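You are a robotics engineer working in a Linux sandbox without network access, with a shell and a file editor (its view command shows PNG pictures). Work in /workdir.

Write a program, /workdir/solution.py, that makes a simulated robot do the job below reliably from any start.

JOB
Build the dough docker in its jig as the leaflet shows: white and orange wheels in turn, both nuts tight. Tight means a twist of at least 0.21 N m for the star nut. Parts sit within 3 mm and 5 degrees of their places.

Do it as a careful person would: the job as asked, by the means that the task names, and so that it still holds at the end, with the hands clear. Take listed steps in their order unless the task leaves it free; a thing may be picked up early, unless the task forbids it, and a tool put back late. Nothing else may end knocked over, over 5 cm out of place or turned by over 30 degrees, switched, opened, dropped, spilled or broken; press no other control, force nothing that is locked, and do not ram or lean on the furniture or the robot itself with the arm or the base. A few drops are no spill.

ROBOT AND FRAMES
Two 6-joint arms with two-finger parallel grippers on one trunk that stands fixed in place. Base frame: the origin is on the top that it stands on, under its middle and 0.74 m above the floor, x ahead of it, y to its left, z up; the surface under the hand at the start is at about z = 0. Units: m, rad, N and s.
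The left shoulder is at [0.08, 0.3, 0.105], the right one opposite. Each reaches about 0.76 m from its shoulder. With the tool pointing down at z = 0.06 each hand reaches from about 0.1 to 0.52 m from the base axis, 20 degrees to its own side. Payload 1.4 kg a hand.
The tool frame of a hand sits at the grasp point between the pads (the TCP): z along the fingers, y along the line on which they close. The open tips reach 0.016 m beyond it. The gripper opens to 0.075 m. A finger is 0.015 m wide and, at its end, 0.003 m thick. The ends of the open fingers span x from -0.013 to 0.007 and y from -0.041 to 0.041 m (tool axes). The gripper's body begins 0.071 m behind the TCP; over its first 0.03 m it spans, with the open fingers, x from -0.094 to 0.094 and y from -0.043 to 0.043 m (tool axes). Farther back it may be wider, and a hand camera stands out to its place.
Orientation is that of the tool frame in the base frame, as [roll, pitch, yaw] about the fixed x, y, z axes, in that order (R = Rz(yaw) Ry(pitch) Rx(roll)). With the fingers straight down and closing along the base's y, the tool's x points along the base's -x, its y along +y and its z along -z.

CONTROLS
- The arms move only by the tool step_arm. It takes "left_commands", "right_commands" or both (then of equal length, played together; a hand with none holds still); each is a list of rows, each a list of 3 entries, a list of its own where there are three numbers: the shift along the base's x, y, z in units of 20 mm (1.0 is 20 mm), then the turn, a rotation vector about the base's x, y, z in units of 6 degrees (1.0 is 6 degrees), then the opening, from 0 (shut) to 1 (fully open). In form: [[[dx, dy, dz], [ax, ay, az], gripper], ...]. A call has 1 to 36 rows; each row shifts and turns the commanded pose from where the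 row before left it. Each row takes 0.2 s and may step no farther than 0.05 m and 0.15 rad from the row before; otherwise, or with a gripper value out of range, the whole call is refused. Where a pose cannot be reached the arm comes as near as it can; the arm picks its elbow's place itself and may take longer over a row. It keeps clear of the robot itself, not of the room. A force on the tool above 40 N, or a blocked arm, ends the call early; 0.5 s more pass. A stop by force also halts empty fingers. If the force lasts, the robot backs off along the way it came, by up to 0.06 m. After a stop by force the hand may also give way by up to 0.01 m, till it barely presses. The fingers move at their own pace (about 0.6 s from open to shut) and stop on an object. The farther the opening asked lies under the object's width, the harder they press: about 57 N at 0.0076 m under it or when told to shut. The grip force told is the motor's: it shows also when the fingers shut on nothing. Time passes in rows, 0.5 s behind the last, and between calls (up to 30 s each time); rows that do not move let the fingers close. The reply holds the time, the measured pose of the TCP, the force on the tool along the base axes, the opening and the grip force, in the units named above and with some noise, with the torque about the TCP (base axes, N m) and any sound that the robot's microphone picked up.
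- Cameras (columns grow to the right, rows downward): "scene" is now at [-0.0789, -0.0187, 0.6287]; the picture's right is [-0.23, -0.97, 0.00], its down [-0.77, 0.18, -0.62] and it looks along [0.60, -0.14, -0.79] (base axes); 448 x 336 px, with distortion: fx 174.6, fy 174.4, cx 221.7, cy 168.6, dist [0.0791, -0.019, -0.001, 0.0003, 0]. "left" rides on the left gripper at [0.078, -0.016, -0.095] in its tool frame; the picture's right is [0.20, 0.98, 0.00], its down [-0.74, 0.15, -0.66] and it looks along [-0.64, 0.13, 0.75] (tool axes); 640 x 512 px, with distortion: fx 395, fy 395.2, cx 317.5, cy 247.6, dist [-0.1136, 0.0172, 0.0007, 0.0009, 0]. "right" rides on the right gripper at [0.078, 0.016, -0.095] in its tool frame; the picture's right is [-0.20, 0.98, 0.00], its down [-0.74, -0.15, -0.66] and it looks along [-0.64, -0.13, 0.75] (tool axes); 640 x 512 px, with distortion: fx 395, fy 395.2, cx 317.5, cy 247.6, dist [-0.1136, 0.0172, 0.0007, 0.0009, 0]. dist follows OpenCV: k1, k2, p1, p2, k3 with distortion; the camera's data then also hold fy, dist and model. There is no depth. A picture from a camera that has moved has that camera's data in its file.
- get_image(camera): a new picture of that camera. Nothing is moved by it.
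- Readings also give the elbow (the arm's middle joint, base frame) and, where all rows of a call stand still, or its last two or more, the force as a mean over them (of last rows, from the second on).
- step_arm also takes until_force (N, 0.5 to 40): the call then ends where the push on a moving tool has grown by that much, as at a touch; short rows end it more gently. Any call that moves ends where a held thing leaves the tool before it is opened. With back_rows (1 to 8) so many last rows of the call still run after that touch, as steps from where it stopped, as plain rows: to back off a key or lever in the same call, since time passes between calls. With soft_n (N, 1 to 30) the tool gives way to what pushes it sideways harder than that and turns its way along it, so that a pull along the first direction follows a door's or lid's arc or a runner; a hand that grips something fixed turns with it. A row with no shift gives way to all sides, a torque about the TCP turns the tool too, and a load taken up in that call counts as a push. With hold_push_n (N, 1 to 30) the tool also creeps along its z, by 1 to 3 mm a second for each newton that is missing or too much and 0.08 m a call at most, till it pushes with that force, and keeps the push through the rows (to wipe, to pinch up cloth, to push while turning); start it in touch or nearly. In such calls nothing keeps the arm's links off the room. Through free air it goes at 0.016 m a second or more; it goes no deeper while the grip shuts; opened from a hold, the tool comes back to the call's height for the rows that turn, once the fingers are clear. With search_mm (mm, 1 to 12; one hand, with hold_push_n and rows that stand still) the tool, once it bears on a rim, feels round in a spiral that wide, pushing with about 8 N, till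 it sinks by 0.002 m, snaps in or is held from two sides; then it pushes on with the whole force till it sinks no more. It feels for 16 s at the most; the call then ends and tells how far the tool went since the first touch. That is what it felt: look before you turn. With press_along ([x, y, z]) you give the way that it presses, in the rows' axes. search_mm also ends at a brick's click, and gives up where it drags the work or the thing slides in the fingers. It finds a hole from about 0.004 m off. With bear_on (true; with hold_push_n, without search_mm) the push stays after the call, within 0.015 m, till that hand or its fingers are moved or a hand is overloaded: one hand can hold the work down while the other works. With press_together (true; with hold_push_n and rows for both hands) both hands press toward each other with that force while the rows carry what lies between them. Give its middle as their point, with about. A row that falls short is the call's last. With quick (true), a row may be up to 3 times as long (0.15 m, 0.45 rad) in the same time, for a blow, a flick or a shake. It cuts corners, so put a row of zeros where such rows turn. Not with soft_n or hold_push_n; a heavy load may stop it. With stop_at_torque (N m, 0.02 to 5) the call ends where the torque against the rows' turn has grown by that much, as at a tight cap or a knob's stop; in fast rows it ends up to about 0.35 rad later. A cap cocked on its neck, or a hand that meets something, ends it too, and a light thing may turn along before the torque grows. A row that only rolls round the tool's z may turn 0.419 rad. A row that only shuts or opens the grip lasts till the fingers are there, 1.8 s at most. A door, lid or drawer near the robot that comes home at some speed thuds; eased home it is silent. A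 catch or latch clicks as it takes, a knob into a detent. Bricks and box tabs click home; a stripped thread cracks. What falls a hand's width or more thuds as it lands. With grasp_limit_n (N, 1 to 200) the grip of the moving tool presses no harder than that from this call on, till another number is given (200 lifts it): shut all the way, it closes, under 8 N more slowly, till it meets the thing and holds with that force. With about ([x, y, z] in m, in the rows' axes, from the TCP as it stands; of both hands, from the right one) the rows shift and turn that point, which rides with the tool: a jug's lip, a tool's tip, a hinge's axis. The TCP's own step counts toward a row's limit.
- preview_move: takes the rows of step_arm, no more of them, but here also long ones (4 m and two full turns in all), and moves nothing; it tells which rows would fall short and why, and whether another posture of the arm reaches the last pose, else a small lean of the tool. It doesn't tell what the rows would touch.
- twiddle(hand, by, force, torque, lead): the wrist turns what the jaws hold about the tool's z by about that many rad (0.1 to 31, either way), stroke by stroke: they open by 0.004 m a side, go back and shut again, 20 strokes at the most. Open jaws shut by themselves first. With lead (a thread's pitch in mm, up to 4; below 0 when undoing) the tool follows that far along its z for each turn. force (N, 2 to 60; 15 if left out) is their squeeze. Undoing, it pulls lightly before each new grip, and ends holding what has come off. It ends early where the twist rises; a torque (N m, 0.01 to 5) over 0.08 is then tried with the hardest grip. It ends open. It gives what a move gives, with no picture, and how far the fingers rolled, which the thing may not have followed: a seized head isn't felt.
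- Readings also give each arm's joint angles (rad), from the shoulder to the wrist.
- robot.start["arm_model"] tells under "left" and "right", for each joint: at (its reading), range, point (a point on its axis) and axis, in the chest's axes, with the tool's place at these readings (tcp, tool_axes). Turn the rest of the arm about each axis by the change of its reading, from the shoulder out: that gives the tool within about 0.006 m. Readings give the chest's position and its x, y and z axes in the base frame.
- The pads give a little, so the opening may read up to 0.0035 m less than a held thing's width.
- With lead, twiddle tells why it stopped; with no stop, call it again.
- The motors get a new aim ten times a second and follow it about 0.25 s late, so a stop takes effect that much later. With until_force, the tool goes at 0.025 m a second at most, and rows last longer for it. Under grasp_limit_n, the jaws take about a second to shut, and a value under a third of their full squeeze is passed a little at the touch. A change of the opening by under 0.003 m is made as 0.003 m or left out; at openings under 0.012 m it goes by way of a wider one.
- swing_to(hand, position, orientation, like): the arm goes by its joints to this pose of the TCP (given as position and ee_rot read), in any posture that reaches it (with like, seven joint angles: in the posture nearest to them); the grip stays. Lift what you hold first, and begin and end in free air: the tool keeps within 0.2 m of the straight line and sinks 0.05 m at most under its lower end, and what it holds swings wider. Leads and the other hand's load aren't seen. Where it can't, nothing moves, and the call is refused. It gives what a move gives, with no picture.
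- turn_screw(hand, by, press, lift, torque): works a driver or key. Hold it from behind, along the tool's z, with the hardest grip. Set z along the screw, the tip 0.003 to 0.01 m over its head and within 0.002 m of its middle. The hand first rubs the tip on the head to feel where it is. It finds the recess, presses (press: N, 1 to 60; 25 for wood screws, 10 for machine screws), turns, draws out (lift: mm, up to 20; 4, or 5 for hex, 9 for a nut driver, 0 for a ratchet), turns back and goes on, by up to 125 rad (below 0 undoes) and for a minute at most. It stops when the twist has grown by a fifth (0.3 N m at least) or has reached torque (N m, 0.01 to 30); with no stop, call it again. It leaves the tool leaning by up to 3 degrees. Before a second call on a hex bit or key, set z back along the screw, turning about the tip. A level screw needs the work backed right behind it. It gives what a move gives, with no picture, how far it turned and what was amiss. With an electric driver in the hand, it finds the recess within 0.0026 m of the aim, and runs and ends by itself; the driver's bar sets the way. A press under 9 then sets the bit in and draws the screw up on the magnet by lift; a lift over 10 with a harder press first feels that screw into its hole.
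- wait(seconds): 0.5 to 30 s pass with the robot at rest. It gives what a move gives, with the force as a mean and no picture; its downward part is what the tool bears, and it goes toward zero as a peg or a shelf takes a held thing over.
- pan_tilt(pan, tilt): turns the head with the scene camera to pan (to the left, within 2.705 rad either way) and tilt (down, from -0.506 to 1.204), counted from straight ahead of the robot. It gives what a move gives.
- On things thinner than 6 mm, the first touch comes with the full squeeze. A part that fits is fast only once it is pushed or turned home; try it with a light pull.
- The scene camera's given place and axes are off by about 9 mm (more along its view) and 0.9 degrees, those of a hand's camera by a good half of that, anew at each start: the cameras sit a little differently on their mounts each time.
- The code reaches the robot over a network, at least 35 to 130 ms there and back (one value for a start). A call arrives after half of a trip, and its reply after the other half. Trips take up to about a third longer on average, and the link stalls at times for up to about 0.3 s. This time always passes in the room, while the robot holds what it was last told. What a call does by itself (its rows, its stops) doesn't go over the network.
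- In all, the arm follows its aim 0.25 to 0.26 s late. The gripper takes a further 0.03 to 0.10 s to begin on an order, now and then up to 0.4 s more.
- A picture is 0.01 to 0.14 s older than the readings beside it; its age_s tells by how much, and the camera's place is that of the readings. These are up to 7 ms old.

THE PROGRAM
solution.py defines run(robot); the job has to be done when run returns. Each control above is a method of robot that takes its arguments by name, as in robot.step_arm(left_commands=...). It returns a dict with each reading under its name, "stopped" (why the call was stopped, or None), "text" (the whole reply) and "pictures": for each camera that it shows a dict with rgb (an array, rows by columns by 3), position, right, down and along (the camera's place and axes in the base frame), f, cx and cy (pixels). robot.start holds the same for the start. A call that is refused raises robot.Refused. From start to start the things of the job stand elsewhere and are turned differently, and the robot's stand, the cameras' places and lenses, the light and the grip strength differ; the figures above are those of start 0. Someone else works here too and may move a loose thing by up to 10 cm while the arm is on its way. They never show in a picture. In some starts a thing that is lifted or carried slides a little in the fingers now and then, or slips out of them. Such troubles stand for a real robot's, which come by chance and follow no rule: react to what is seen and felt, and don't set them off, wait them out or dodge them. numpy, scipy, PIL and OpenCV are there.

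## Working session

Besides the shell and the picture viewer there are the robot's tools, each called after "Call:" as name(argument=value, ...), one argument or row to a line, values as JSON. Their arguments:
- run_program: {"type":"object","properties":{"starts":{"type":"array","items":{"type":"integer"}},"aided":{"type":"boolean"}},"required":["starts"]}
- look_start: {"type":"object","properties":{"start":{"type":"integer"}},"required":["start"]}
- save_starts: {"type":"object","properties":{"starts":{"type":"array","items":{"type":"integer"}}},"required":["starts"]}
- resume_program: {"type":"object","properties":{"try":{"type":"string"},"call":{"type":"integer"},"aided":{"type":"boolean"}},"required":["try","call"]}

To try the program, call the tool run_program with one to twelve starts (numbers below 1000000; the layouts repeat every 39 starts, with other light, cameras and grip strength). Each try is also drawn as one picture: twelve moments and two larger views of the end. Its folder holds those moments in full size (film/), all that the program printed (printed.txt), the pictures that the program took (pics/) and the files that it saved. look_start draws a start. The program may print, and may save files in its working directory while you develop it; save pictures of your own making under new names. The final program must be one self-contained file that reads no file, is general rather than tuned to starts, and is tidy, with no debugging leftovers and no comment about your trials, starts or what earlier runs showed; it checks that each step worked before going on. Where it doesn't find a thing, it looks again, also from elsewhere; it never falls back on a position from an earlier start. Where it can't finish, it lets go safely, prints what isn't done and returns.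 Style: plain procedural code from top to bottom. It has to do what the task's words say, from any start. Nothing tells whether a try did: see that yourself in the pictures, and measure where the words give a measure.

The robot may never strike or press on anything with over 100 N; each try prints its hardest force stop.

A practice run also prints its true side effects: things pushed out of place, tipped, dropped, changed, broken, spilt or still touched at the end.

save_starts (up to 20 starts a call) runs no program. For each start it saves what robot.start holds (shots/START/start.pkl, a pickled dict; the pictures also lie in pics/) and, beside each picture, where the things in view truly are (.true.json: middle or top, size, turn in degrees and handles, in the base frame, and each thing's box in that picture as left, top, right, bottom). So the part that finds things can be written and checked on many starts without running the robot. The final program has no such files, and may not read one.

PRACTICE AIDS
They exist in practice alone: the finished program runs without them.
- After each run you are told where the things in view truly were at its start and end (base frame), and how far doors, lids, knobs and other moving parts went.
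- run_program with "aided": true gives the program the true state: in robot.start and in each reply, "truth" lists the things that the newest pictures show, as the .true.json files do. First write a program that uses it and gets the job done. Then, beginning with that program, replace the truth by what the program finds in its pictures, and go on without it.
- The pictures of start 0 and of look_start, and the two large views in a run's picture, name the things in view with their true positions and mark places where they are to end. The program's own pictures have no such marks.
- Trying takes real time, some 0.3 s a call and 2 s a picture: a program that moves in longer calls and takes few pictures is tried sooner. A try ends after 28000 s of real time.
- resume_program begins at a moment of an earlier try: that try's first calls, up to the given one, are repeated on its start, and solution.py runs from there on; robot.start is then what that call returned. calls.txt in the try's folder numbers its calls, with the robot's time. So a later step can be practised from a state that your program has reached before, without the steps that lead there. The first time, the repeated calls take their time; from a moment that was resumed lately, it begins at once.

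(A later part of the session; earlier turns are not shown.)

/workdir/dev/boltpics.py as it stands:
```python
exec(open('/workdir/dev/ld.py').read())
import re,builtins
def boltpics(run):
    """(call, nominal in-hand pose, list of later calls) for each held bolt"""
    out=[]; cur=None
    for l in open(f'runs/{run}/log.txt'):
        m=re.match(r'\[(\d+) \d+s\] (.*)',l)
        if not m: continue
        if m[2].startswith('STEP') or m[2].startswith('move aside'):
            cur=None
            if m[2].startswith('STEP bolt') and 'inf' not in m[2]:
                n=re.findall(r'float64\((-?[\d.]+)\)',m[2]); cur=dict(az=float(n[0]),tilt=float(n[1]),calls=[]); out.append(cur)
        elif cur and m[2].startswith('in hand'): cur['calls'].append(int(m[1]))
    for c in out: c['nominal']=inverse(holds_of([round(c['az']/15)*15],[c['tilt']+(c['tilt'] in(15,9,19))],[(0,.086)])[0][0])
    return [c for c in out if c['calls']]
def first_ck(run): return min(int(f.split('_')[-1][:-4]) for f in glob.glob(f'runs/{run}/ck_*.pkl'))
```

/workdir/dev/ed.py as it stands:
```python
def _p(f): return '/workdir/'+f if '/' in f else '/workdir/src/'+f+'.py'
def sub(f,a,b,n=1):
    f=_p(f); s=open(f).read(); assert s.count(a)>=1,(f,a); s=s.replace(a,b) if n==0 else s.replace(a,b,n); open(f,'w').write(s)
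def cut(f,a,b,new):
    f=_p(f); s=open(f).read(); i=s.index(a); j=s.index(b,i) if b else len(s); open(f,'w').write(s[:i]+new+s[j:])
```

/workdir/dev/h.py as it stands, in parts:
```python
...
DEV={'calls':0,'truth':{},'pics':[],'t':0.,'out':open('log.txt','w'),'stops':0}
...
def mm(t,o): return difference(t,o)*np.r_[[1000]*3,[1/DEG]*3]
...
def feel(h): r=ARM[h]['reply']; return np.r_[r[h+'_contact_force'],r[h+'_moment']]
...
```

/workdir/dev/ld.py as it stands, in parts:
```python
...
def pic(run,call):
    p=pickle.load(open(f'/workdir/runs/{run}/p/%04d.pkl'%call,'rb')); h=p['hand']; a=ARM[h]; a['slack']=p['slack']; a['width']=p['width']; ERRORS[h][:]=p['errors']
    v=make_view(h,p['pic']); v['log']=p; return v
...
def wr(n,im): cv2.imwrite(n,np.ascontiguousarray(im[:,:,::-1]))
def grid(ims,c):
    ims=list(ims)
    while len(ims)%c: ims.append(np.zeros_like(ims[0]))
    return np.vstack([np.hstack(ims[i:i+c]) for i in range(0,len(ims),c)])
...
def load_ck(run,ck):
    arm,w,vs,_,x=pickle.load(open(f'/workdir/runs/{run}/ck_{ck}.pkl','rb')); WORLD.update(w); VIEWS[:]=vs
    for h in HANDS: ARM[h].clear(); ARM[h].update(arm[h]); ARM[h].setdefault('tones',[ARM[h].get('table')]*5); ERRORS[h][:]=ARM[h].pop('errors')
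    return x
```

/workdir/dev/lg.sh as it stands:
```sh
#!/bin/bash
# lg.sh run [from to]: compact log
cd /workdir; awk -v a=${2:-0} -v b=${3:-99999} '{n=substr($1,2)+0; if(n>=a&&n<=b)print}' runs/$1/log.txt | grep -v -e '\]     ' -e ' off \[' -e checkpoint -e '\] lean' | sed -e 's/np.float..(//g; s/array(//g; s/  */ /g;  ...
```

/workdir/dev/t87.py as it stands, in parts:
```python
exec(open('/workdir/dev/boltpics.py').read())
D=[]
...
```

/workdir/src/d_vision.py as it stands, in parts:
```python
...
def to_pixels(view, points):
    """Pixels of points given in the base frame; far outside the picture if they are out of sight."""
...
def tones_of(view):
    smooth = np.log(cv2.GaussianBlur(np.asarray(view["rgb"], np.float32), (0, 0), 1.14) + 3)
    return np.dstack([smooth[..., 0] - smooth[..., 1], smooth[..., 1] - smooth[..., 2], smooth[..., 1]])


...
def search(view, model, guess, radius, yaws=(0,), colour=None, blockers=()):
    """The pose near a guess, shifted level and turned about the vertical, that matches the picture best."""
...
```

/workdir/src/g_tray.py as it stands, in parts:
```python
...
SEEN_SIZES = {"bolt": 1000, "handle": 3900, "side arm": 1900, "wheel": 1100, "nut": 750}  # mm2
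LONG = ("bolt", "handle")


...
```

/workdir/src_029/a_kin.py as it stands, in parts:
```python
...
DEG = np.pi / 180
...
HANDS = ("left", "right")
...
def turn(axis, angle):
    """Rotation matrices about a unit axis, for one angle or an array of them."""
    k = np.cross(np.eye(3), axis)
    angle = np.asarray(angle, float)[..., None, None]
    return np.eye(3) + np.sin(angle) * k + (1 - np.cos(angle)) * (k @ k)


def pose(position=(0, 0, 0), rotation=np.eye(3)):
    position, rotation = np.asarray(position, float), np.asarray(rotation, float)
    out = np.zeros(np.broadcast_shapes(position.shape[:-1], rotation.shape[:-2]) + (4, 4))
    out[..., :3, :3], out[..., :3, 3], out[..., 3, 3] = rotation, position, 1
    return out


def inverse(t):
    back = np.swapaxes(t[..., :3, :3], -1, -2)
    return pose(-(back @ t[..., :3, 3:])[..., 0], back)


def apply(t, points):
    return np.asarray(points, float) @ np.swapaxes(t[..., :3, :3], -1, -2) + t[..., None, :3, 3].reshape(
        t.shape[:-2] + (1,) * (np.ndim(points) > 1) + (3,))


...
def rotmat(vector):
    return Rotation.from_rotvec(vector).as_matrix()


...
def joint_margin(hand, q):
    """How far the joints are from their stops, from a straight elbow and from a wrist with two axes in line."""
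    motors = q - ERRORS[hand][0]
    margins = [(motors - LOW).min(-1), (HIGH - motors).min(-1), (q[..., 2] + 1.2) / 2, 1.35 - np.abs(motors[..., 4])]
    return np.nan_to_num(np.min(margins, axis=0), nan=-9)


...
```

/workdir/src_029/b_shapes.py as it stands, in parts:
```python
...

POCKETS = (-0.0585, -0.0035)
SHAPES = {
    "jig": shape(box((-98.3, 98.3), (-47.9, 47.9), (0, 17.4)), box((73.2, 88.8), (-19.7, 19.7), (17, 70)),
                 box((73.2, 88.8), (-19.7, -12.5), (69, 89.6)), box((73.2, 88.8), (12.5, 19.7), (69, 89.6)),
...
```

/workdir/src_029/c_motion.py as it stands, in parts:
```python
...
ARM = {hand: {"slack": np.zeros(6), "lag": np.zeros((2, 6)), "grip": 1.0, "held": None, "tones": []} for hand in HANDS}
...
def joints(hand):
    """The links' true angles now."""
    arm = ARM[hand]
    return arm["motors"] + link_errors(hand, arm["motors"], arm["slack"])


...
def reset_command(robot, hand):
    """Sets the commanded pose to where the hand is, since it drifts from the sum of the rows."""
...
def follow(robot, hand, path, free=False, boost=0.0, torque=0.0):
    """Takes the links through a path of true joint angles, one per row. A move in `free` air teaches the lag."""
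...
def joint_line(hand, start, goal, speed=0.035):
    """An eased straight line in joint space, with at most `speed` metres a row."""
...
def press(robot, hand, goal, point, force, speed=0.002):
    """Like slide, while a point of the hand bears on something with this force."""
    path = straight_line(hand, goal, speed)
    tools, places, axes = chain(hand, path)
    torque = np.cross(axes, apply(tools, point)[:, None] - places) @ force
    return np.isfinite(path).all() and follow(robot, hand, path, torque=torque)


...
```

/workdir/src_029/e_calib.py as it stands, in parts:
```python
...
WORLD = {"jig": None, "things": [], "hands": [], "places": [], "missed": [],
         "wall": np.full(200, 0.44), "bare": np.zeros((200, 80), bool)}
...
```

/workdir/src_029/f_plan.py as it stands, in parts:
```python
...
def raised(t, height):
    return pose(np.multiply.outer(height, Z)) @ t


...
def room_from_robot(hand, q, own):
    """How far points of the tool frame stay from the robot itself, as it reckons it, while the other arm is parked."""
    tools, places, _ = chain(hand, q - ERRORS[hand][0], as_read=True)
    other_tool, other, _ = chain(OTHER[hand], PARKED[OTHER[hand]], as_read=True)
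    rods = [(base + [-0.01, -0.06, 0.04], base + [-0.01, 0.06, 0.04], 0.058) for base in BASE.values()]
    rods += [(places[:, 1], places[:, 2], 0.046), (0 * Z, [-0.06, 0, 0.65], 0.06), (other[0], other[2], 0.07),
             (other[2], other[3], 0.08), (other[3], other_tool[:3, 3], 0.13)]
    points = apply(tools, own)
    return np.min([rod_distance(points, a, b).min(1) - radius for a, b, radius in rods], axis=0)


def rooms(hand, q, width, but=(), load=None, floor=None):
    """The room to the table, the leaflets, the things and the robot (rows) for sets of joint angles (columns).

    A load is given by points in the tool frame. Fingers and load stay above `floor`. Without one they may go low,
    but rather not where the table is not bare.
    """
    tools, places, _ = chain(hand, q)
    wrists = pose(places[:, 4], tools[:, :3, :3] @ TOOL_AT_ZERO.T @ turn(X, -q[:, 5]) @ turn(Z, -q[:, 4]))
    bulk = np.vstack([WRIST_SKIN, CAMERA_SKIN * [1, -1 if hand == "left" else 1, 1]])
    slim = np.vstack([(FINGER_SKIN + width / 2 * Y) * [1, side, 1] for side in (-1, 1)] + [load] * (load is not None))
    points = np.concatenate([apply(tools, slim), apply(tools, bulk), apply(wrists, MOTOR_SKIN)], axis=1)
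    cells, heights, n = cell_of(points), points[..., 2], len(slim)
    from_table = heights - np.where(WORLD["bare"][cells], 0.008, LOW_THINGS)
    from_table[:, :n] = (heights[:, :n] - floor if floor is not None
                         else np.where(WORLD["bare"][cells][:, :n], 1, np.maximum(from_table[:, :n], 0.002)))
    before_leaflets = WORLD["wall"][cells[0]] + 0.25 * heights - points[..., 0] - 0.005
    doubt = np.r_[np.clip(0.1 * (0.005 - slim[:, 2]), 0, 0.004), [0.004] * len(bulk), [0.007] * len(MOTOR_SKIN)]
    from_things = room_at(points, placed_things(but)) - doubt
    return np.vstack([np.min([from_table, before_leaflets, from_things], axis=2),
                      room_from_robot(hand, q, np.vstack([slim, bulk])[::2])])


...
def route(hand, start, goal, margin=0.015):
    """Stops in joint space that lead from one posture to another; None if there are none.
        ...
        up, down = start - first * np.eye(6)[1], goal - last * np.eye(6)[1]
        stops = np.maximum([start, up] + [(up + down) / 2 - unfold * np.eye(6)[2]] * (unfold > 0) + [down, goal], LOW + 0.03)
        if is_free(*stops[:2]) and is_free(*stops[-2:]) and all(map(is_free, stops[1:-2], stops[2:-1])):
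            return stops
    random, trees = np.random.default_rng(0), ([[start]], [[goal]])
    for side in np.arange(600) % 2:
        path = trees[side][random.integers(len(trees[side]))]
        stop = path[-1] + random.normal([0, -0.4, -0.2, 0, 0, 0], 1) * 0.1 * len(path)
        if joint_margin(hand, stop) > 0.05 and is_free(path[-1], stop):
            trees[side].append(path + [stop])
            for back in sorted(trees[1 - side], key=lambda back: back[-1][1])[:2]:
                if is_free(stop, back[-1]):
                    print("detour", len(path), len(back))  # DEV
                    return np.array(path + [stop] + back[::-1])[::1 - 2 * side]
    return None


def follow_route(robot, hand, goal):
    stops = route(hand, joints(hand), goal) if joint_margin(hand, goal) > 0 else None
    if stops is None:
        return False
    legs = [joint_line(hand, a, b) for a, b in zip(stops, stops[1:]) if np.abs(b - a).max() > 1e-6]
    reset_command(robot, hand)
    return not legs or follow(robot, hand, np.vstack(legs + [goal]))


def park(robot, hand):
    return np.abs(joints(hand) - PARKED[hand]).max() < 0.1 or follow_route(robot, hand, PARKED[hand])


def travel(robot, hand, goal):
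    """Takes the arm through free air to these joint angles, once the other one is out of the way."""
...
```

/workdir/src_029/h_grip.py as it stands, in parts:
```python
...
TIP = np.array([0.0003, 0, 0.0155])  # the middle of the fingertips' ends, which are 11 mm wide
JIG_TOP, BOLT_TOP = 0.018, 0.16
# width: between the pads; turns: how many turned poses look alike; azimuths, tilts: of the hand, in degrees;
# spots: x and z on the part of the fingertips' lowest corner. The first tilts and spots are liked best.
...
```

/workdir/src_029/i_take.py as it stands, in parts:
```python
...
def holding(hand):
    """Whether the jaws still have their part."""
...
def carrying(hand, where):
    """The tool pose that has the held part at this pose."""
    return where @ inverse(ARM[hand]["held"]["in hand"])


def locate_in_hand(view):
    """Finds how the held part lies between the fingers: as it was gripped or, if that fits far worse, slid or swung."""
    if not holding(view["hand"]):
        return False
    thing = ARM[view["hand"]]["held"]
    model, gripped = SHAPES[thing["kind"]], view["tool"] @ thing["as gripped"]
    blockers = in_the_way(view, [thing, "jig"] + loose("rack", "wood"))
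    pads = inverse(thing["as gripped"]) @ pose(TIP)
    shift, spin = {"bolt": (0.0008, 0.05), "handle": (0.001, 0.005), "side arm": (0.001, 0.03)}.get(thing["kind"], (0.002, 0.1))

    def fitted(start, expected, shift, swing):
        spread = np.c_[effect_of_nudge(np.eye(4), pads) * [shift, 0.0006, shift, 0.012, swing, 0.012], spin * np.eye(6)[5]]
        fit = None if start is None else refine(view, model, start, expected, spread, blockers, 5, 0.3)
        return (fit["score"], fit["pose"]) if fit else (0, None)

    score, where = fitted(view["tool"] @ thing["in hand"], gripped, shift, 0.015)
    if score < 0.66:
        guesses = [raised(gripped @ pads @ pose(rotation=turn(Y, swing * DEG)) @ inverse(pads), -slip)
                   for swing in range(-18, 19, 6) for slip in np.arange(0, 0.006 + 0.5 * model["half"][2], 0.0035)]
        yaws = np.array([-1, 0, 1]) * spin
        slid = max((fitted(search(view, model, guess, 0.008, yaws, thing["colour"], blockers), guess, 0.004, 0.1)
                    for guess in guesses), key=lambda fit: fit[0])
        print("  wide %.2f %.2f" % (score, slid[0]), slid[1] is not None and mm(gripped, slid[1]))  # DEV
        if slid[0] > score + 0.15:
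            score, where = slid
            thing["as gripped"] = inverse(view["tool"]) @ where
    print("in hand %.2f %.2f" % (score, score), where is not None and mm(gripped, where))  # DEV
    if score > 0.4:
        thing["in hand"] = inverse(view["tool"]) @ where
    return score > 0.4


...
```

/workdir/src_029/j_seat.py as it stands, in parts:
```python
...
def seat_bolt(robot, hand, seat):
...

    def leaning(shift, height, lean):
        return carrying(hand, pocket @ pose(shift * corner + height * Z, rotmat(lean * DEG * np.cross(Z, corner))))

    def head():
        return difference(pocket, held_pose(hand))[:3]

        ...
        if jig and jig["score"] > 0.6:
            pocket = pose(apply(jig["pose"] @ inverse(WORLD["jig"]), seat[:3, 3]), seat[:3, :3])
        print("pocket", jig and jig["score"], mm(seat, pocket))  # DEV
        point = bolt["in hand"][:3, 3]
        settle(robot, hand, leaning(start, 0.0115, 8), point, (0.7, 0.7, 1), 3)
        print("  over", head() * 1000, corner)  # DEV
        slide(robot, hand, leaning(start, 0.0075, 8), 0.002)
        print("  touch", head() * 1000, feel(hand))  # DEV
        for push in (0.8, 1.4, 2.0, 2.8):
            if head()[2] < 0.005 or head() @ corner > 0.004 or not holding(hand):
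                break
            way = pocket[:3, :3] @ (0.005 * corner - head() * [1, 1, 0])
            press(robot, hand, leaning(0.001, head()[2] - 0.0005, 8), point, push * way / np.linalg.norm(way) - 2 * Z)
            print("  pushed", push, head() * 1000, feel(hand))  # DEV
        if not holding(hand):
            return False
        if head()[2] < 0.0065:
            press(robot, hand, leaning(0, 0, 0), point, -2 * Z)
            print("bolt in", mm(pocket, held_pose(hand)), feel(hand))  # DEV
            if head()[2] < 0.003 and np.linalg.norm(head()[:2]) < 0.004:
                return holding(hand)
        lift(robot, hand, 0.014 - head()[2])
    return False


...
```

```bash
cd /workdir; for r in runs/029_*; do echo "== $r"; grep -E "pushed|bolt in|touch|STEP bolt" $r/log.txt | sed -e 's/np.float..(//g; s/  */ /g; s/\[ /[/g' | awk '{ if($3=="STEP") printf "\n S "; else if($3=="touch") printf "| t%s,%s,%s ",$4,$5,$6; else if ($3=="pushed") printf "p%s:%s,%s,%s ",$4,$5,$6,$7; else printf "IN %s,%s,%s ",$5,$6,$7 }' | tr -d '[]' | sed -e 's/\(\.[0-9]\)[0-9]/\1/g' | cut -c1-420; echo; done
```

```text
== runs/029_start57

 S | t1.6,-2.4,9.9 p0.8:-3.1,2.0,7.5 p1.4:-1.8,1.1,4.5 IN -0.8,-0.2,-0.0 
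 S | t2.1,1.0,8.3 p0.8:-0.3,0.4,7.8 p1.4:-4.2,-3.4,3.5 IN -3.2,-2.7,-0.1 | t3.3,3.6,8.3 p0.8:1.0,0.9,8.1 p1.4:-3.4,-3.7,6.8 | t0.3,0.6,7.3 
 S 
 S 
 S 
 S 
 S 

== runs/029_start60

 S | t0.8,0.4,8.2 p0.8:-1.7,-2.0,5.6 p1.4:-1.6,-1.8,2.7 IN -0.7,-1.1,0.1 
 S | t0.8,0.5,7.8 p0.8:-0.5,-0.4,7.5 p1.4:-0.6,-0.4,7.3 p2.0:-1.3,-1.3,7.1 p2.8:-8.0,-7.8,0.0 IN -7.2,-6.8,0.3 | t2.7,2.8,10.4 p0.8:0.6,0.2,10.4 p1.4:-4.7,-5.0,7.2 | t1.3,2.,9.4 p0.8:0.2,0.6,10.0 p1.4:-4.8,-4.5,9.2 | t2.2,3.0,10.2 p0.8:-0.6,0.4,10.1 p1.4:-4.3,-4.2,9.1 | t5.1,5.5,10.3 p0.8:2.0,2.9,10.5 p1.4:-5.4,-6.6,6.0 IN -3.7,-3.2,2.3 
 S 
 S 
 S 
 S 
 S 

== runs/029_start63

 S | t1.2,0.7,7.9 p0.8:0.5,0.0,7.5 p1.4:-0.8,-0.8,6.5 p2.0:-0.3,-0.3,6.2 p2.8:-1.9,-1.7,5.6 IN 0.1,0.2,6.1 | t1.5,2.6,7.6 p0.8:-1.3,-0.5,4.6 IN -1.2,0.1,-0.9 
 S | t1.8,2.6,8.6 p0.8:-0.0,-0.1,8.0 p1.4:-2.1,-1.0,6.0 p2.0:-1.7,-1.6,3.2 IN -1.4,-0.1,-0.1 

== runs/029_start69

 S | t1.1,1.5,7.6 p0.8:-1.4,-1.3,3.4 IN -1.9,0.3,-0.9 
 S | t1.3,0.5,7.9 p0.8:-0.9,-0.5,7.1 p1.4:-2.4,-2.0,4.0 IN -1.8,-1.0,-0.5 

== runs/029_start70

 S | t0.6,0.2,8.4 p0.8:-0.7,-1.1,8.0 p1.4:-0.4,-1.4,7.8 p2.0:-1.0,-1.7,7.6 p2.8:-1.3,-2.1,7.7 | t2.0,2.6,8.3 p0.8:0.5,0.2,7.4 p1.4:-1.5,-2.1,3.0 IN 0.0,-1.2,0.6 
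 S | t1.2,0.8,8.1 p0.8:0.7,-0.1,7.8 p1.4:-3.2,-4.5,6. IN -2.1,-2.3,0.7 

== runs/029_start71

 S | t1.9,-0.2,8.8 p0.8:-1.3,1.4,5.7 p1.4:-1.2,1.5,3.8 IN -1.0,0.8,1.2 
 S | t2.4,-1.9,9.2 p0.8:-0.1,0.6,8.5 p1.4:-0.9,1.1,8.7 p2.0:-1.1,1.0,8.6 p2.8:-1.6,1.2,8.5 | t3.3,-2.7,8.9 p0.8:-0.8,1.7,7.3 p1.4:-2.8,1.5,4.7 IN -1.1,0.7,1.9 

== runs/029_start72

 S | t1.7,2.7,7.6 p0.8:-1.0,-1.,4.4 IN -0.8,-0.8,-0.2 
 S | t2.3,-2.0,9.0 p0.8:-2.5,1.3,7.0 p1.4:-1.9,1.8,4.6 IN -2.1,0.6,1.3 

== runs/029_start73

 S | t0.6,0.7,9.8 p0.8:-0.7,0.0,10.3 p1.4:-1.,-1.1,9.8 p2.0:-1.3,-0.8,9.8 p2.8:-2.0,-1.1,9.3 | t2.9,3.6,12.1 p0.8:0.9,0.8,11.2 p1.4:-3.0,-2.4,10.1 p2.0:-2.9,-2.7,9.6 | t2.0,1.7,11.7 p0.8:-0.5,0.3,10.6 p1.4:-0.7,-1.6,10.4 p2.0:-2.0,-1.1,9.6 p2.8:-1.4,-2.9,9.4 | t2.0,1.9,11.5 p0.8:0.6,0.7,11.5 p1.4:-4.0,-2.2,9.9 | t5.9,6.5,12.5 p0.8:-7.6,-1.8,7.5 | t2.8,3.1,13.0 p0.8:-2.8,-2.5,11.0 p1.4:-3.1,-2.6,10.2 | t2.9,3.3,12.4 p
 S 
 S 
 S 
 S 
 S 

== runs/029_start75

 S | t2.4,-0.1,8.5 p0.8:1.0,1.0,8.2 p1.4:-2.1,1.6,7.0 p2.0:-1.2,2.1,4.2 IN -0.2,0.8,0.2 
 S | t1.5,1.9,8.2 p0.8:-1.5,-0.5,5.9 p1.4:-1.7,-1.0,4.3 IN -0.7,0.2,0.5 

== runs/029_start78

 S | t1.4,-0.7,8.1 p0.8:-1.0,0.2,7.4 p1.4:-1.4,2.2,4.3 IN -1.2,0.6,0.0 
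 S | t2.4,-0.6,8.9 p0.8:0.2,0.5,8.5 p1.4:-2.2,2.2,6.8 p2.0:-3.0,1.7,2.8 IN -1.7,0.8,0.7 

== runs/029_start88

 S | t1.2,0.8,8.2 p0.8:-1.1,-1.2,4.9 IN -0.0,-0.6,0.8 
 S | t1.0,1.4,8.8 p0.8:-1.1,-1.,4.5 IN -0.1,-0.0,1.2 

== runs/029_start96

 S | t3.4,0.8,21.3 p0.8:1.0,2.6,22.7 p1.4:-1.1,2.5,22.8 p2.0:-1.7,2.9,22.7 p2.8:-4.2,2.9,22.8 | t6.3,1.7,21.7 p0.8:2.1,3.0,23.4 p1.4:-1.8,2.4,23.5 p2.0:-2.2,2.6,23.5 p2.8:-5.4,4.4,23.6 | t3.3,2.0,20.8 p0.8:0.9,4.1,22.4 p1.4:-1.2,1.9,22.3 p2.0:-1.8,3.0,22.9 p2.8:-2.6,2.8,22.9 | t3.3,0.1,21.5 p0.8:0.1,2.5,23.1 p1.4:-2.7,3.1,22.9 | t7.0,3.7,20.3 p0.8:3.0,6.8,21.9 p1.4:1.0,4.2,21.9 p2.0:-1.9,1.3,22.4 p2.8:-2.3,2.8,22.0 |
 S | t2.7,2.2,8.1 p0.8:0.8,2.1,7.4 p1.4:-0.8,-1.5,7.2 p2.0:-6.0,-6.9,0.1 IN -4.7,-5.3,0.1 | t-1.6,-2.1,4.8 IN -2.6,-1.8,2.9 
```

```bash
cd /workdir; for r in runs/02[2-9]_*; do n=$(grep -c -E "slipped out|left the" $r/log.txt 2>/dev/null); if [ "${n:-0}" != "0" ]; then echo "== $r"; grep -m1 -B5 -A1 -E "slipped out" $r/log.txt | sed -e 's/np.float..(//g; s/  */ /g; s/\[ /[/g' | cut -c1-170; fi; done
```

```text
== runs/022_start33
== runs/026_start113
== runs/028_start57
[167 408s] over [2.57 2.64 20.41] [0.71 0.71 0. ]
[168 408s] !! stopped in row 1 (right hand): the held thing left the tool; the commanded pose is now the measured one
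[168 408s] !! stopped stopped in row 1 (right hand): the held thing left the tool; the commanded pose is now the measured one
[168 408s] cut short: stopped in row 1 (right hand): the held thing left the tool; the commanded pose is now the measured one
[169 409s] touch [1.51 1.52 19. ] [0.6 -1.3 -0.6 0.01 -0.03 0. ]
[169 409s] The bolt has slipped out of the fingers.
[169 409s] look around
== runs/029_start57
chest position: [-0.0001, -0.0, 0.1048]
chest axes: [[1.0, 0.0, 0.0], [0.0, 1.0, 0.0], [0.0, 0.0, 1.0]]
stopped in row 5 (right hand): the held thing left the tool; the commanded pose is now the measured one
[223 538s] over [3.71 4.24 12.29] [-0.71 -0.71 0. ]
[224 540s] touch [0.31 0.62 7.34] [0.5 -0.2 1.2 0.06 0. -0.03]
[224 540s] The bolt has slipped out of the fingers.
[224 540s] look around
== runs/029_start63
right joints allow a turn about the tool's z of: [2.443, -1.745]
chest position: [0.0001, 0.0, 0.1049]
chest axes: [[1.0, 0.0, 0.0], [0.0, 1.0, 0.0], [0.0, 0.0, 1.0]]
stopped in row 7 (right hand): the held thing left the tool; the commanded pose is now the measured one
[248 581s] NO ROUTE right [-0.03 -0.24 0.71 0.53 0.21 -0.38] [0.9 0.56 -0.71 1.39 -0.39 0.82] mount_part
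[248 581s] The side arm has slipped out of the fingers.
[248 581s] look around
```

```bash
cd /workdir; W=140 dev/lg.sh 028_start57 150 168 | grep -v -E "^[a-z]"; echo; W=140 dev/lg.sh 029_start57 186 224 | grep -v -E "^[a-z]"; echo; W=140 dev/lg.sh 029_start63 236 250 | grep -v -E "^[a-z]"; grep -h -E "left the|!! " runs/022_start33/log.txt runs/026_start113/log.txt | cut -c1-200 | head
```

```text
[152] located bolt (0.79, [0.08, -0.03, 0.27, 0.05, 0.1 , 0.]))
[156] at grip [-0.24 -1.16 0.22 0.16 0.45 -0.08]
[159] wide 0.37 0.65 [-5.02 -7.01 -11.56 -2.72 1.95 -0.86]
[159] in hand 0.65 0.65 [-5.02 -7.01 -11.56 -2.72 1.95 -0.86]
[163] wide 0.57 0.72 [3.43 3.38 -9.21 0.35 -0.63 0.03]
[163] in hand 0.72 0.72 [3.43 3.38 -9.21 0.35 -0.63 0.03]
[163] pocket 0.73 [0.05 -0.67 -0.3 0. 0. 0.]
[167] over [2.57 2.64 20.41] [0.71 0.71 0.]
[168] !! stopped in row 1 (right hand): the held thing left the tool; the commanded pose is now the measured one
[168] !! stopped stopped in row 1 (right hand): the held thing left the tool; the commanded pose is now the measured one
[168] cut short: stopped in row 1 (right hand): the held thing left the tool; the commanded pose is now the measured one

[188] located bolt (0.89, [0.07, -0.02, 0.08, 0.38, 0.38, 0.]))
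[192] at grip [-0.71 -0.03 0.84 -0.03 0.12 0.11]
[195] in hand 0.85 0.85 [0.04 -0.86 0.24 -0.55 0. 0.18]
[197] corner [0.93 0.25 -0.27] [0.59 0.39 0.03 0.32] [24.5 6.66 -1000. 27.87]
[199] in hand 0.88 0.88 [0.3 -1.07 0.28 -0.61 -0.19 0.13]
[199] pocket 0.78 [0.82 -0.32 0.01 0. 0. 0.]
[203] over [2.35 2.73 11.] [-0.71 -0.71 0.]
[204] touch [2.12 1.07 8.35] [2.6 2.4 2.2 -0.03 0.04 0.04]
[205] pushed 0.8 [-0.35 0.41 7.81] [4. 3. 3.3 0.02 -0.05 0.06]
[206] pushed 1.4 [-4.2 -3.41 3.52] [2. 3. 0.3 0.12 -0.15 0.01]
[207] bolt in [-3.21 -2.7 -0.18 -0.27 0.45 -0.04] [-2.8 -3.9 0.5 -0.03 -0.06 -0.06]
[210] in hand 0.85 0.85 [1.88 1.79 0.79 0.92 -0.99 0.71]
[210] pocket 0.76 [0.27 -0.6 0.02 0. 0. 0.]
[212] over [3.51 4.09 11.21] [-0.71 -0.71 0.]
[213] touch [3.32 3.66 8.33] [-1.6 -1.6 1.4 -0.06 0.06 0.03]
[214] pushed 0.8 [1.02 0.92 8.15] [3.7 2.9 3. 0.06 -0.05 0.05]
[215] pushed 1.4 [-3.46 -3.72 6.87] [3.5 2.5 0.9 0.22 -0.09 0.07]
[218] in hand 0.84 0.84 [3.16 3.98 0.8 2.08 -1.68 1.05]
[218] pocket 0.79 [0.69 -0.51 -0.51 0. 0. 0.]
[222] !! stopped in row 5 (right hand): the held thing left the tool; the commanded pose is now the measured one
[222] !! stopped stopped in row 5 (right hand): the held thing left the tool; the commanded pose is now the measured one
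[222] cut short: time_s: 537.7
[223] over [3.71 4.24 12.29] [-0.71 -0.71 0.]
[224] touch [0.31 0.62 7.34] [0.5 -0.2 1.2 0.06 0. -0.03]
[224] The bolt has slipped out of the fingers.
[224] look around

[242] at grip [-0.11 0.73 -0.47 -0.16 0.37 0.29]
[245] in hand 0.77 0.77 [-0.23 0.69 -0.19 0.13 -0.34 -0.97]
[247] !! stopped in row 7 (right hand): the held thing left the tool; the commanded pose is now the measured one
[247] !! stopped stopped in row 7 (right hand): the held thing left the tool; the commanded pose is now the measured one
[247] cut short: time_s: 580.7
[248] NO ROUTE right [-0.03 -0.24 0.71 0.53 0.21 -0.38] [0.9 0.56 -0.71 1.39 -0.39 0.82] mount_part
[248] The side arm has slipped out of the fingers.
[248] look around
[500 1230s] !! stopped in row 16 (left hand): the held thing left the tool; the commanded pose is now the measured one
[500 1230s] !! stopped stopped in row 16 (left hand): the held thing left the tool; the commanded pose is now the measured one
[500 1230s] cut short: stopped in row 16 (left hand): the held thing left the tool; the commanded pose is now the measured one
[608 1146s] !! stopped in row 8 (left hand): the held thing left the tool; the commanded pose is now the measured one
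[608 1146s] !! stopped stopped in row 8 (left hand): the held thing left the tool; the commanded pose is now the measured one
[608 1146s] cut short: stopped in row 8 (left hand): the held thing left the tool; the commanded pose is now the measured one
```

```bash
cd /workdir; cat > /tmp/e1.py <<'EOF'
exec(open('/workdir/dev/ed.py').read())
# --- shapes
sub('b_shapes','POCKETS = (-0.0585, -0.0035)\n','POCKETS = (-0.0585, -0.0035)\nLONG = ("bolt", "handle")\n')
# --- bolt slide
sub('i_take','''def locate_in_hand(view):
    """Finds how the held part lies between the fingers: as it was gripped or, if that fits far worse, slid or swung."""
    if not holding(view["hand"]):
        return False
    thing = ARM[view["hand"]]["held"]
    model, gripped''','''def bolt_slide(view, in_hand):
    """How far a held bolt has slid along its axis, by the dark ring at which its thread begins; None if that is not seen."""
    where = view["tool"] @ in_hand
    heights = np.arange(min(apply(inverse(in_hand), TIP)[2], THREAD_START - 0.012), 0.147, 0.00025)
    eye = apply(inverse(where), view["camera"][:3, 3])
    around = np.arctan2(eye[1], eye[0]) + np.linspace(-0.5, 0.5, 9)
    skin = heights[:, None, None] * Z + 0.004 * np.c_[np.cos(around), np.sin(around), 0 * around]
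    pixels = to_pixels(view, apply(where, skin.reshape(-1, 3))).reshape(len(heights), -1, 2).astype(np.float32)
    tones = cv2.remap(tones_of(view), pixels, None, cv2.INTER_LINEAR)[..., 2]
    rough = np.abs(tones[4:] - tones[:-4]).mean(1)
    first = np.argmax(rough > 0.1)
    return THREAD_START - heights[first + rough[first:first + 7].argmax() + 2] if first > 4 else None


def locate_in_hand(view):
    """Finds how the held part lies between the fingers: as it was gripped or, if that fits far worse, slid or swung."""
    if not holding(view["hand"]):
        return False
    thing = ARM[view["hand"]]["held"]
    slid = bolt_slide(view, thing["in hand"]) if thing["kind"] == "bolt" and thing["in hand"][2, 2] < -0.8 else None
    print("  ring", slid and round(slid * 1000, 1)) if thing["kind"] == "bolt" else None  # DEV
    if slid is not None and abs(slid) > 0.0015:
        for key in ("in hand", "as gripped"):
            thing[key] = thing[key] @ pose(-slid * Z)
    model, gripped''')
cut('i_take','        guesses = [raised(gripped @ pads','    print("in hand %.2f','''        slips = np.arange(0, 0.006 + 0.5 * model["half"][2], 0.0035) if slid is None else [0]
        guesses = [raised(gripped @ pads @ pose(rotation=turn(Y, swing * DEG)) @ inverse(pads), -slip)
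                   for swing in range(-18, 19, 6) for slip in slips]
        yaws = np.array([-1, 0, 1]) * spin if slid is None else np.arange(-45, 45, 7.5) * DEG
        other = max((fitted(search(view, model, guess, 0.008, yaws, thing["colour"], blockers), guess, 0.004, 0.1)
                     for guess in guesses), key=lambda fit: fit[0])
        print("  wide %.2f %.2f" % (score, other[0]), other[1] is not None and mm(gripped, other[1]))  # DEV
        if other[0] > score + 0.15:
            score, where = other
            thing["as gripped"] = inverse(view["tool"]) @ where
''')
sub('h_grip','JIG_TOP, BOLT_TOP = 0.018, 0.16\n','JIG_TOP, BOLT_TOP, THREAD_START = 0.018, 0.16, 0.1352\n')
# --- seat_bolt
sub('j_seat','''    def leaning(shift, height, lean):
        return carrying(hand, pocket @ pose(shift * corner + height * Z, rotmat(lean * DEG * np.cross(Z, corner))))
''','''    def leaning(shift, height, lean, twist=0):
        return carrying(hand, pocket @ pose(shift * corner + height * Z, rotmat(DEG * (lean * np.cross(Z, corner) + twist * Z))))
''')
cut('j_seat','        for push in (0.8, 1.4, 2.0, 2.8):','        if not holding(hand):\n            return False\n        if head()','''        for push, *attitude in ((0.8, 8), (1.4, 8), (1.7, 6), (1.4, 4, 3), (1.4, 4, -3)):
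            if head()[2] < 0.005 or head() @ corner > 0.005 or not holding(hand):
                break
            way = pocket[:3, :3] @ (0.006 * corner - head() * [1, 1, 0])
            press(robot, hand, leaning(0.001, head()[2] - 0.0005, *attitude), point, push * way / np.linalg.norm(way) - 2 * Z)
            print("  pushed", push, head() * 1000, feel(hand))  # DEV
''')
sub('j_seat','''        if head()[2] < 0.0065:
''','''        if head()[2] < 0.0075:
''')
sub('j_seat','np.linalg.norm(head()[:2]) < 0.004:','np.linalg.norm(head()[:2]) < 0.012:')
# --- routes
sub('f_plan','(other[2], other[3], 0.08), (other[3], other_tool[:3, 3], 0.13)]','(other[2], other[3], 0.1), (other[3], other_tool[:3, 3], 0.16)]')
sub('f_plan','if joint_margin(hand, stop) > 0.05 and is_free','if joint_margin(hand, stop) > 0.05 and stop[1] > -1 and is_free')
cut('f_plan','def follow_route','def park','''def follow_route(robot, hand, goal):
    """Takes the arm along a route. One that the robot cuts short is planned anew, once."""
    for _ in range(2):
        stops = route(hand, joints(hand), goal) if joint_margin(hand, goal) > 0 else None
        if stops is None:
            return False
        legs = [joint_line(hand, a, b) for a, b in zip(stops, stops[1:]) if np.abs(b - a).max() > 1e-6]
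        reset_command(robot, hand)
        if not legs or follow(robot, hand, np.vstack(legs + [goal])) or np.abs(joints(hand) - goal).max() < 0.05:
            return True
    return False


''')
sub('f_plan','''    from_table[:, :n] = (heights[:, :n] - floor if floor is not None
                         else np.where(WORLD["bare"][cells][:, :n], 1, np.maximum(from_table[:, :n], 0.002)))
''','''    if floor is None:
        low = np.where(WORLD["bare"][cells], 1, np.maximum(from_table, 0.002))
        from_table[:, :n] = np.where(heights < 0, heights, low)[:, :n]
    else:
        from_table[:, :n] = heights[:, :n] - floor
''')
EOF
python3 /tmp/e1.py && sed -i 's/^LONG = ("bolt", "handle")\n//' src/g_tray.py && python3 - <<'EOF'
exec(open('/workdir/dev/ed.py').read())
sub('g_tray','LONG = ("bolt", "handle")\n','')
EOF
cat > dev/t90.py <<'EOF'
exec(open('/workdir/dev/boltpics.py').read())
OUT=[]
def print(*a): OUT.append(a)
for run in sys.argv[1:]:
    load_ck(run,first_ck(run)); WORLD['things'][:]=[t for t in WORLD['things'] if t['kind']!='bolt']
    for c in boltpics(run):
        part=dict(kind='bolt',colour=None,pose=np.eye(4)); part['as gripped']=part['in hand']=c['nominal']; line=run[-11:]
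        for call in c['calls'][:3]:
            OUT=[]; v=pic(run,call)
            for hh in HANDS: ARM[hh]['held']=None
            ARM[v['hand']]['held']=part; ARM[v['hand']]['width']=.007; locate_in_hand(v)
            line+=' | %s %s %s'%(OUT[0][1],'/'.join(OUT[1][0].split()[-2:]) if len(OUT)>2 else OUT[1][0].split()[-1],str(mm(c['nominal'],part['in hand']).round().astype(int)).replace('  ',' '))
        builtins.print(line)
EOF
python3 dev/t90.py $(ls runs | grep ^029_) 028_start57 2>&1 | cut -c1-200
```

```text
029_start57 | -0.2 0.86 [0 0 0 0 0 0] | -0.0 0.83 [ 0 -1 0 0 0 0]
029_start57 | -0.6 0.85 [-1 -1 1 0 0 0] | -0.0 0.87 [ 0 -1 1 0 0 0] | 0.8 0.85 [ 1 2 1 1 -1 1]
029_start60 | -0.6 0.53/0.53 [-1 1 0 0 1 1] | 0.1 0.88 [-1 1 1 0 0 0]
029_start60 | 0.4 0.80 [-2 0 0 0 1 0] | -0.0 0.82 [-2 0 0 0 0 0] | 1.9 0.29/0.75 [ 3 5 3 3 -3 0]
029_start63 | -0.6 0.50/0.50 [-1 0 1 0 0 1] | -0.1 0.80 [-1 0 1 0 0 -2] | -0.1 0.83 [-1 0 1 0 0 -1]
029_start63 | -0.8 0.75 [-1 0 1 0 1 1] | -0.2 0.74 [-1 -1 1 0 0 0]
029_start69 | 0.2 0.84 [0 0 0 0 0 0] | -0.2 0.88 [0 0 0 0 0 1]
029_start69 | -0.3 0.87 [ 0 0 0 0 0 -1] | 0.0 0.87 [ 0 0 1 0 0 -1]
029_start70 | 0.6 0.84 [ 0 -1 -1 0 0 0] | 0.1 0.86 [ 0 -1 -1 0 0 -1] | 0.0 0.87 [ 0 -1 0 0 0 -1]
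029_start70 | 1.1 0.84 [ 0 -1 -1 -1 0 0] | 0.6 0.87 [ 0 -1 -1 0 0 0]
029_start71 | -1.2 0.73 [-1 1 1 1 0 -1] | -0.2 0.80 [0 1 1 1 0 1]
029_start71 | -1.2 0.78 [-1 1 1 1 0 0] | -0.4 0.78 [-1 1 1 1 0 0] | 0.0 0.81 [-1 1 1 1 0 0]
029_start72 | -0.6 0.63/0.63 [-1 0 0 0 0 0] | -0.8 0.89 [-1 0 1 0 0 0]
029_start72 | 1.7 0.83 [-1 1 -2 0 0 0] | -0.0 0.88 [-1 1 -1 0 0 -2]
029_start73 | None 0.23/0.47 [ -2 -1 -26  0  1  2] | 2.8 0.48/0.49 [ -2 -1 -29  0  1  4] | 0.8 0.91 [ -2 -1 -29  0  1  4]
029_start75 | -1.1 0.77 [0 1 1 1 0 0] | 0.0 0.83 [0 1 1 0 0 1]
029_start75 | -0.6 0.75 [0 1 1 0 0 0] | 0.1 0.71 [0 1 1 0 0 0]
029_start78 | -0.3 0.79 [0 0 0 0 0 0] | 0.0 0.80 [0 0 1 0 0 0]
029_start78 | -1.3 0.75 [1 0 1 0 0 0] | 0.1 0.80 [ 1 0 2 0 -1 0]
029_start88 | -0.1 0.60/0.60 [-1 1 0 0 0 -1] | -0.5 0.87 [-1 1 1 0 0 -1]
029_start88 | 0.8 0.79 [-2 1 0 0 1 -1] | 1.2 0.84 [-2 1 0 0 1 0]
029_start96 | 20.1 0.70 [ -2 -2 -20 -1  1  2] | -0.9 0.68 [ -2 -2 -20 -1  1  3] | 0.1 0.66 [ -2 -3 -20 -1  1  4]
029_start96 | -1.1 0.81 [0 1 1 1 0 0] | -0.1 0.75 [0 1 1 0 0 0] | 0.5 0.63/0.77 [0 2 0 1 0 0]
028_start57 | 20.3 0.84 [ -2 -2 -20 -1  1 -1] | -0.2 0.86 [ -2 -4 -20 -1  1 -1]
028_start57 | -0.8 0.80 [0 0 0 0 0 0] | 0.1 0.90 [0 0 1 0 0 0] | -4.0 0.25/0.87 [-16 -15  8 -10 10  0]
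```

```bash
cd /workdir; cat > dev/t91.py <<'EOF'
exec(open('/workdir/dev/boltpics.py').read())
run='029_start73'; load_ck(run,first_ck(run)); c=boltpics(run)[0]; ims=[]
for call in c['calls'][:2]:
    v=pic(run,call); in_hand=c['nominal']; where=v['tool']@in_hand
    heights=np.arange(0.07,0.147,0.00025); eye=apply(inverse(where),v['camera'][:3,3]); around=np.arctan2(eye[1],eye[0])+np.linspace(-.5,.5,9)
    skin=heights[:,None,None]*Z+0.004*np.c_[np.cos(around),np.sin(around),0*around]
    px=to_pixels(v,apply(where,skin.reshape(-1,3))).reshape(len(heights),-1,2).astype(np.float32); t=cv2.remap(tones_of(v),px,None,cv2.INTER_LINEAR)[...,2]
    r=np.abs(t[4:]-t[:-4]).mean(1); print(apply(inverse(in_hand),TIP)[2],(r[::2]*100).round().astype(int)[:95])
    im=np.asarray(v['rgb']).copy()
    for p in px[::20,[0,-1]].reshape(-1,2).round().astype(int): im[p[1],p[0]]=(255,0,0)
    ims.append(cv2.resize(im[100:500,170:420],None,fx=2,fy=2))
wr('/tmp/m.png',grid(ims,2))
EOF
python3 dev/t91.py
```

```text
0.08751600545699349 [ 0  1  1  1  0  1  0  1  1  1  2  4  7 11 13 14 14 14 16 19 22 21 17 13 10  7  5  3  3  4  5  7 10 14 17 15  8  2  1  2  2  2  1  1  1  1  2  2  2  2  2  2  1  1  1  2  1  1  0  1  2  2  2  1  1  1
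  2  3  3  3  2  0  1  1  1  1  2  5 15 21 11 14 11 11  6 11  5  8  8 11 15  4 14 21 15]
0.08751600545699349 [ 0  0  0  0  0  0  0  0  0  0  0  0  0  0  0  0  0  0  1  1  1  1  0  0  0  0  0  1  1  1  1  1  1  1  1  1  1  1  1  2  2  3  3  3  2  2  2  2  1  1  2  2  3  2  2  1  1  1  2  3  3  2  1  1  1  1
  2  3  3  4 14 16 18 25 10  7  8 16 13  8  9  3 10 10  2  6 10 11 12 14 14 10  6  5 10]
```

View /tmp/m.png

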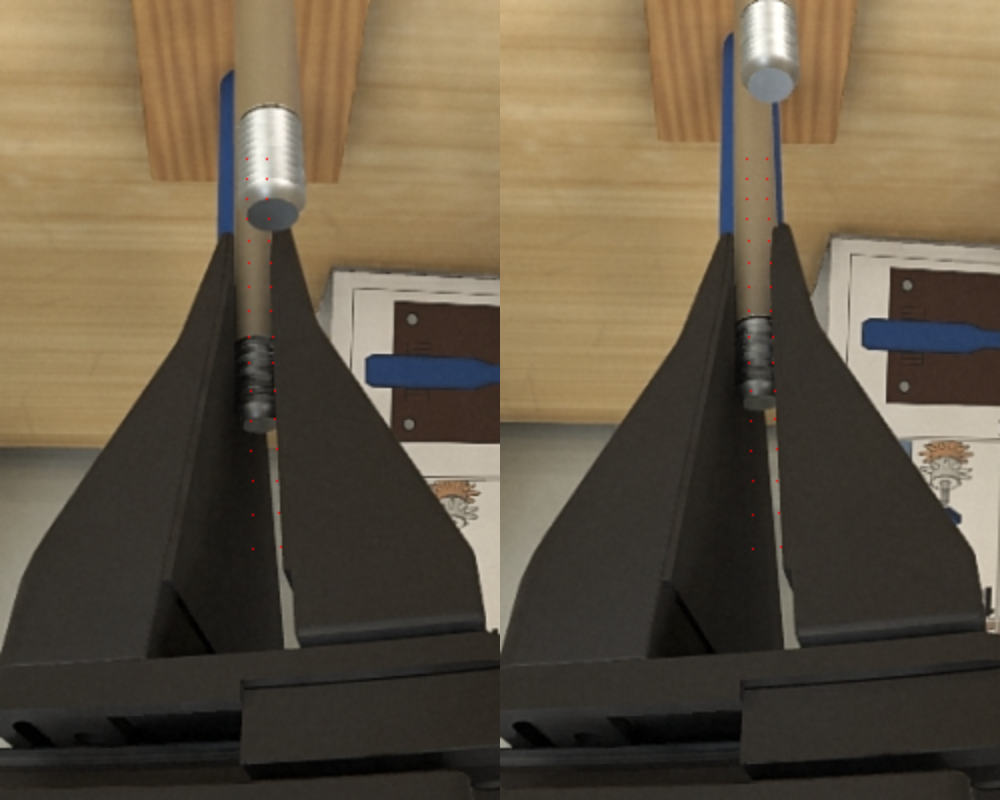

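```bash
cd /workdir; cat > /tmp/e2.py <<'EOF'
exec(open('/workdir/dev/ed.py').read())
sub('i_take','''    first = np.argmax(rough > 0.1)
    return THREAD_START - heights[first + rough[first:first + 7].argmax() + 2] if first > 4 else None
''','''    starts = [i for i in range(16, len(rough)) if rough[i] > 0.1 > rough[i - 16:i].max()]
    return THREAD_START - heights[starts[0] + rough[starts[0]:starts[0] + 7].argmax() + 2] if starts else None
''')
EOF
python3 /tmp/e2.py; python3 dev/t90.py 029_start73 029_start96 028_start57 029_start60 2>&1 | cut -c1-200
```

```text
029_start73 | 25.2 0.47/0.47 [ -2 -1 -25  0  1  2] | 2.9 0.49/0.48 [ -2 -1 -28  0  1  4] | 0.8 0.91 [ -2 -1 -29  0  1  4]
029_start96 | 20.1 0.70 [ -2 -2 -20 -1  1  2] | -0.9 0.68 [ -2 -2 -20 -1  1  3] | 0.1 0.66 [ -2 -3 -20 -1  1  4]
029_start96 | -1.1 0.81 [0 1 1 1 0 0] | -0.1 0.75 [0 1 1 0 0 0] | 0.5 0.63/0.77 [0 2 0 1 0 0]
028_start57 | 20.3 0.84 [ -2 -2 -20 -1  1 -1] | -0.2 0.86 [ -2 -4 -20 -1  1 -1]
028_start57 | -0.8 0.80 [0 0 0 0 0 0] | 0.1 0.90 [0 0 1 0 0 0] | -4.0 0.25/0.87 [-16 -15  8 -10 10  0]
029_start60 | -0.6 0.53/0.53 [-1 1 0 0 1 1] | 0.1 0.88 [-1 1 1 0 0 0]
029_start60 | 0.4 0.80 [-2 0 0 0 1 0] | -0.0 0.82 [-2 0 0 0 0 0] | 1.9 0.29/0.75 [ 3 5 3 3 -3 0]
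```

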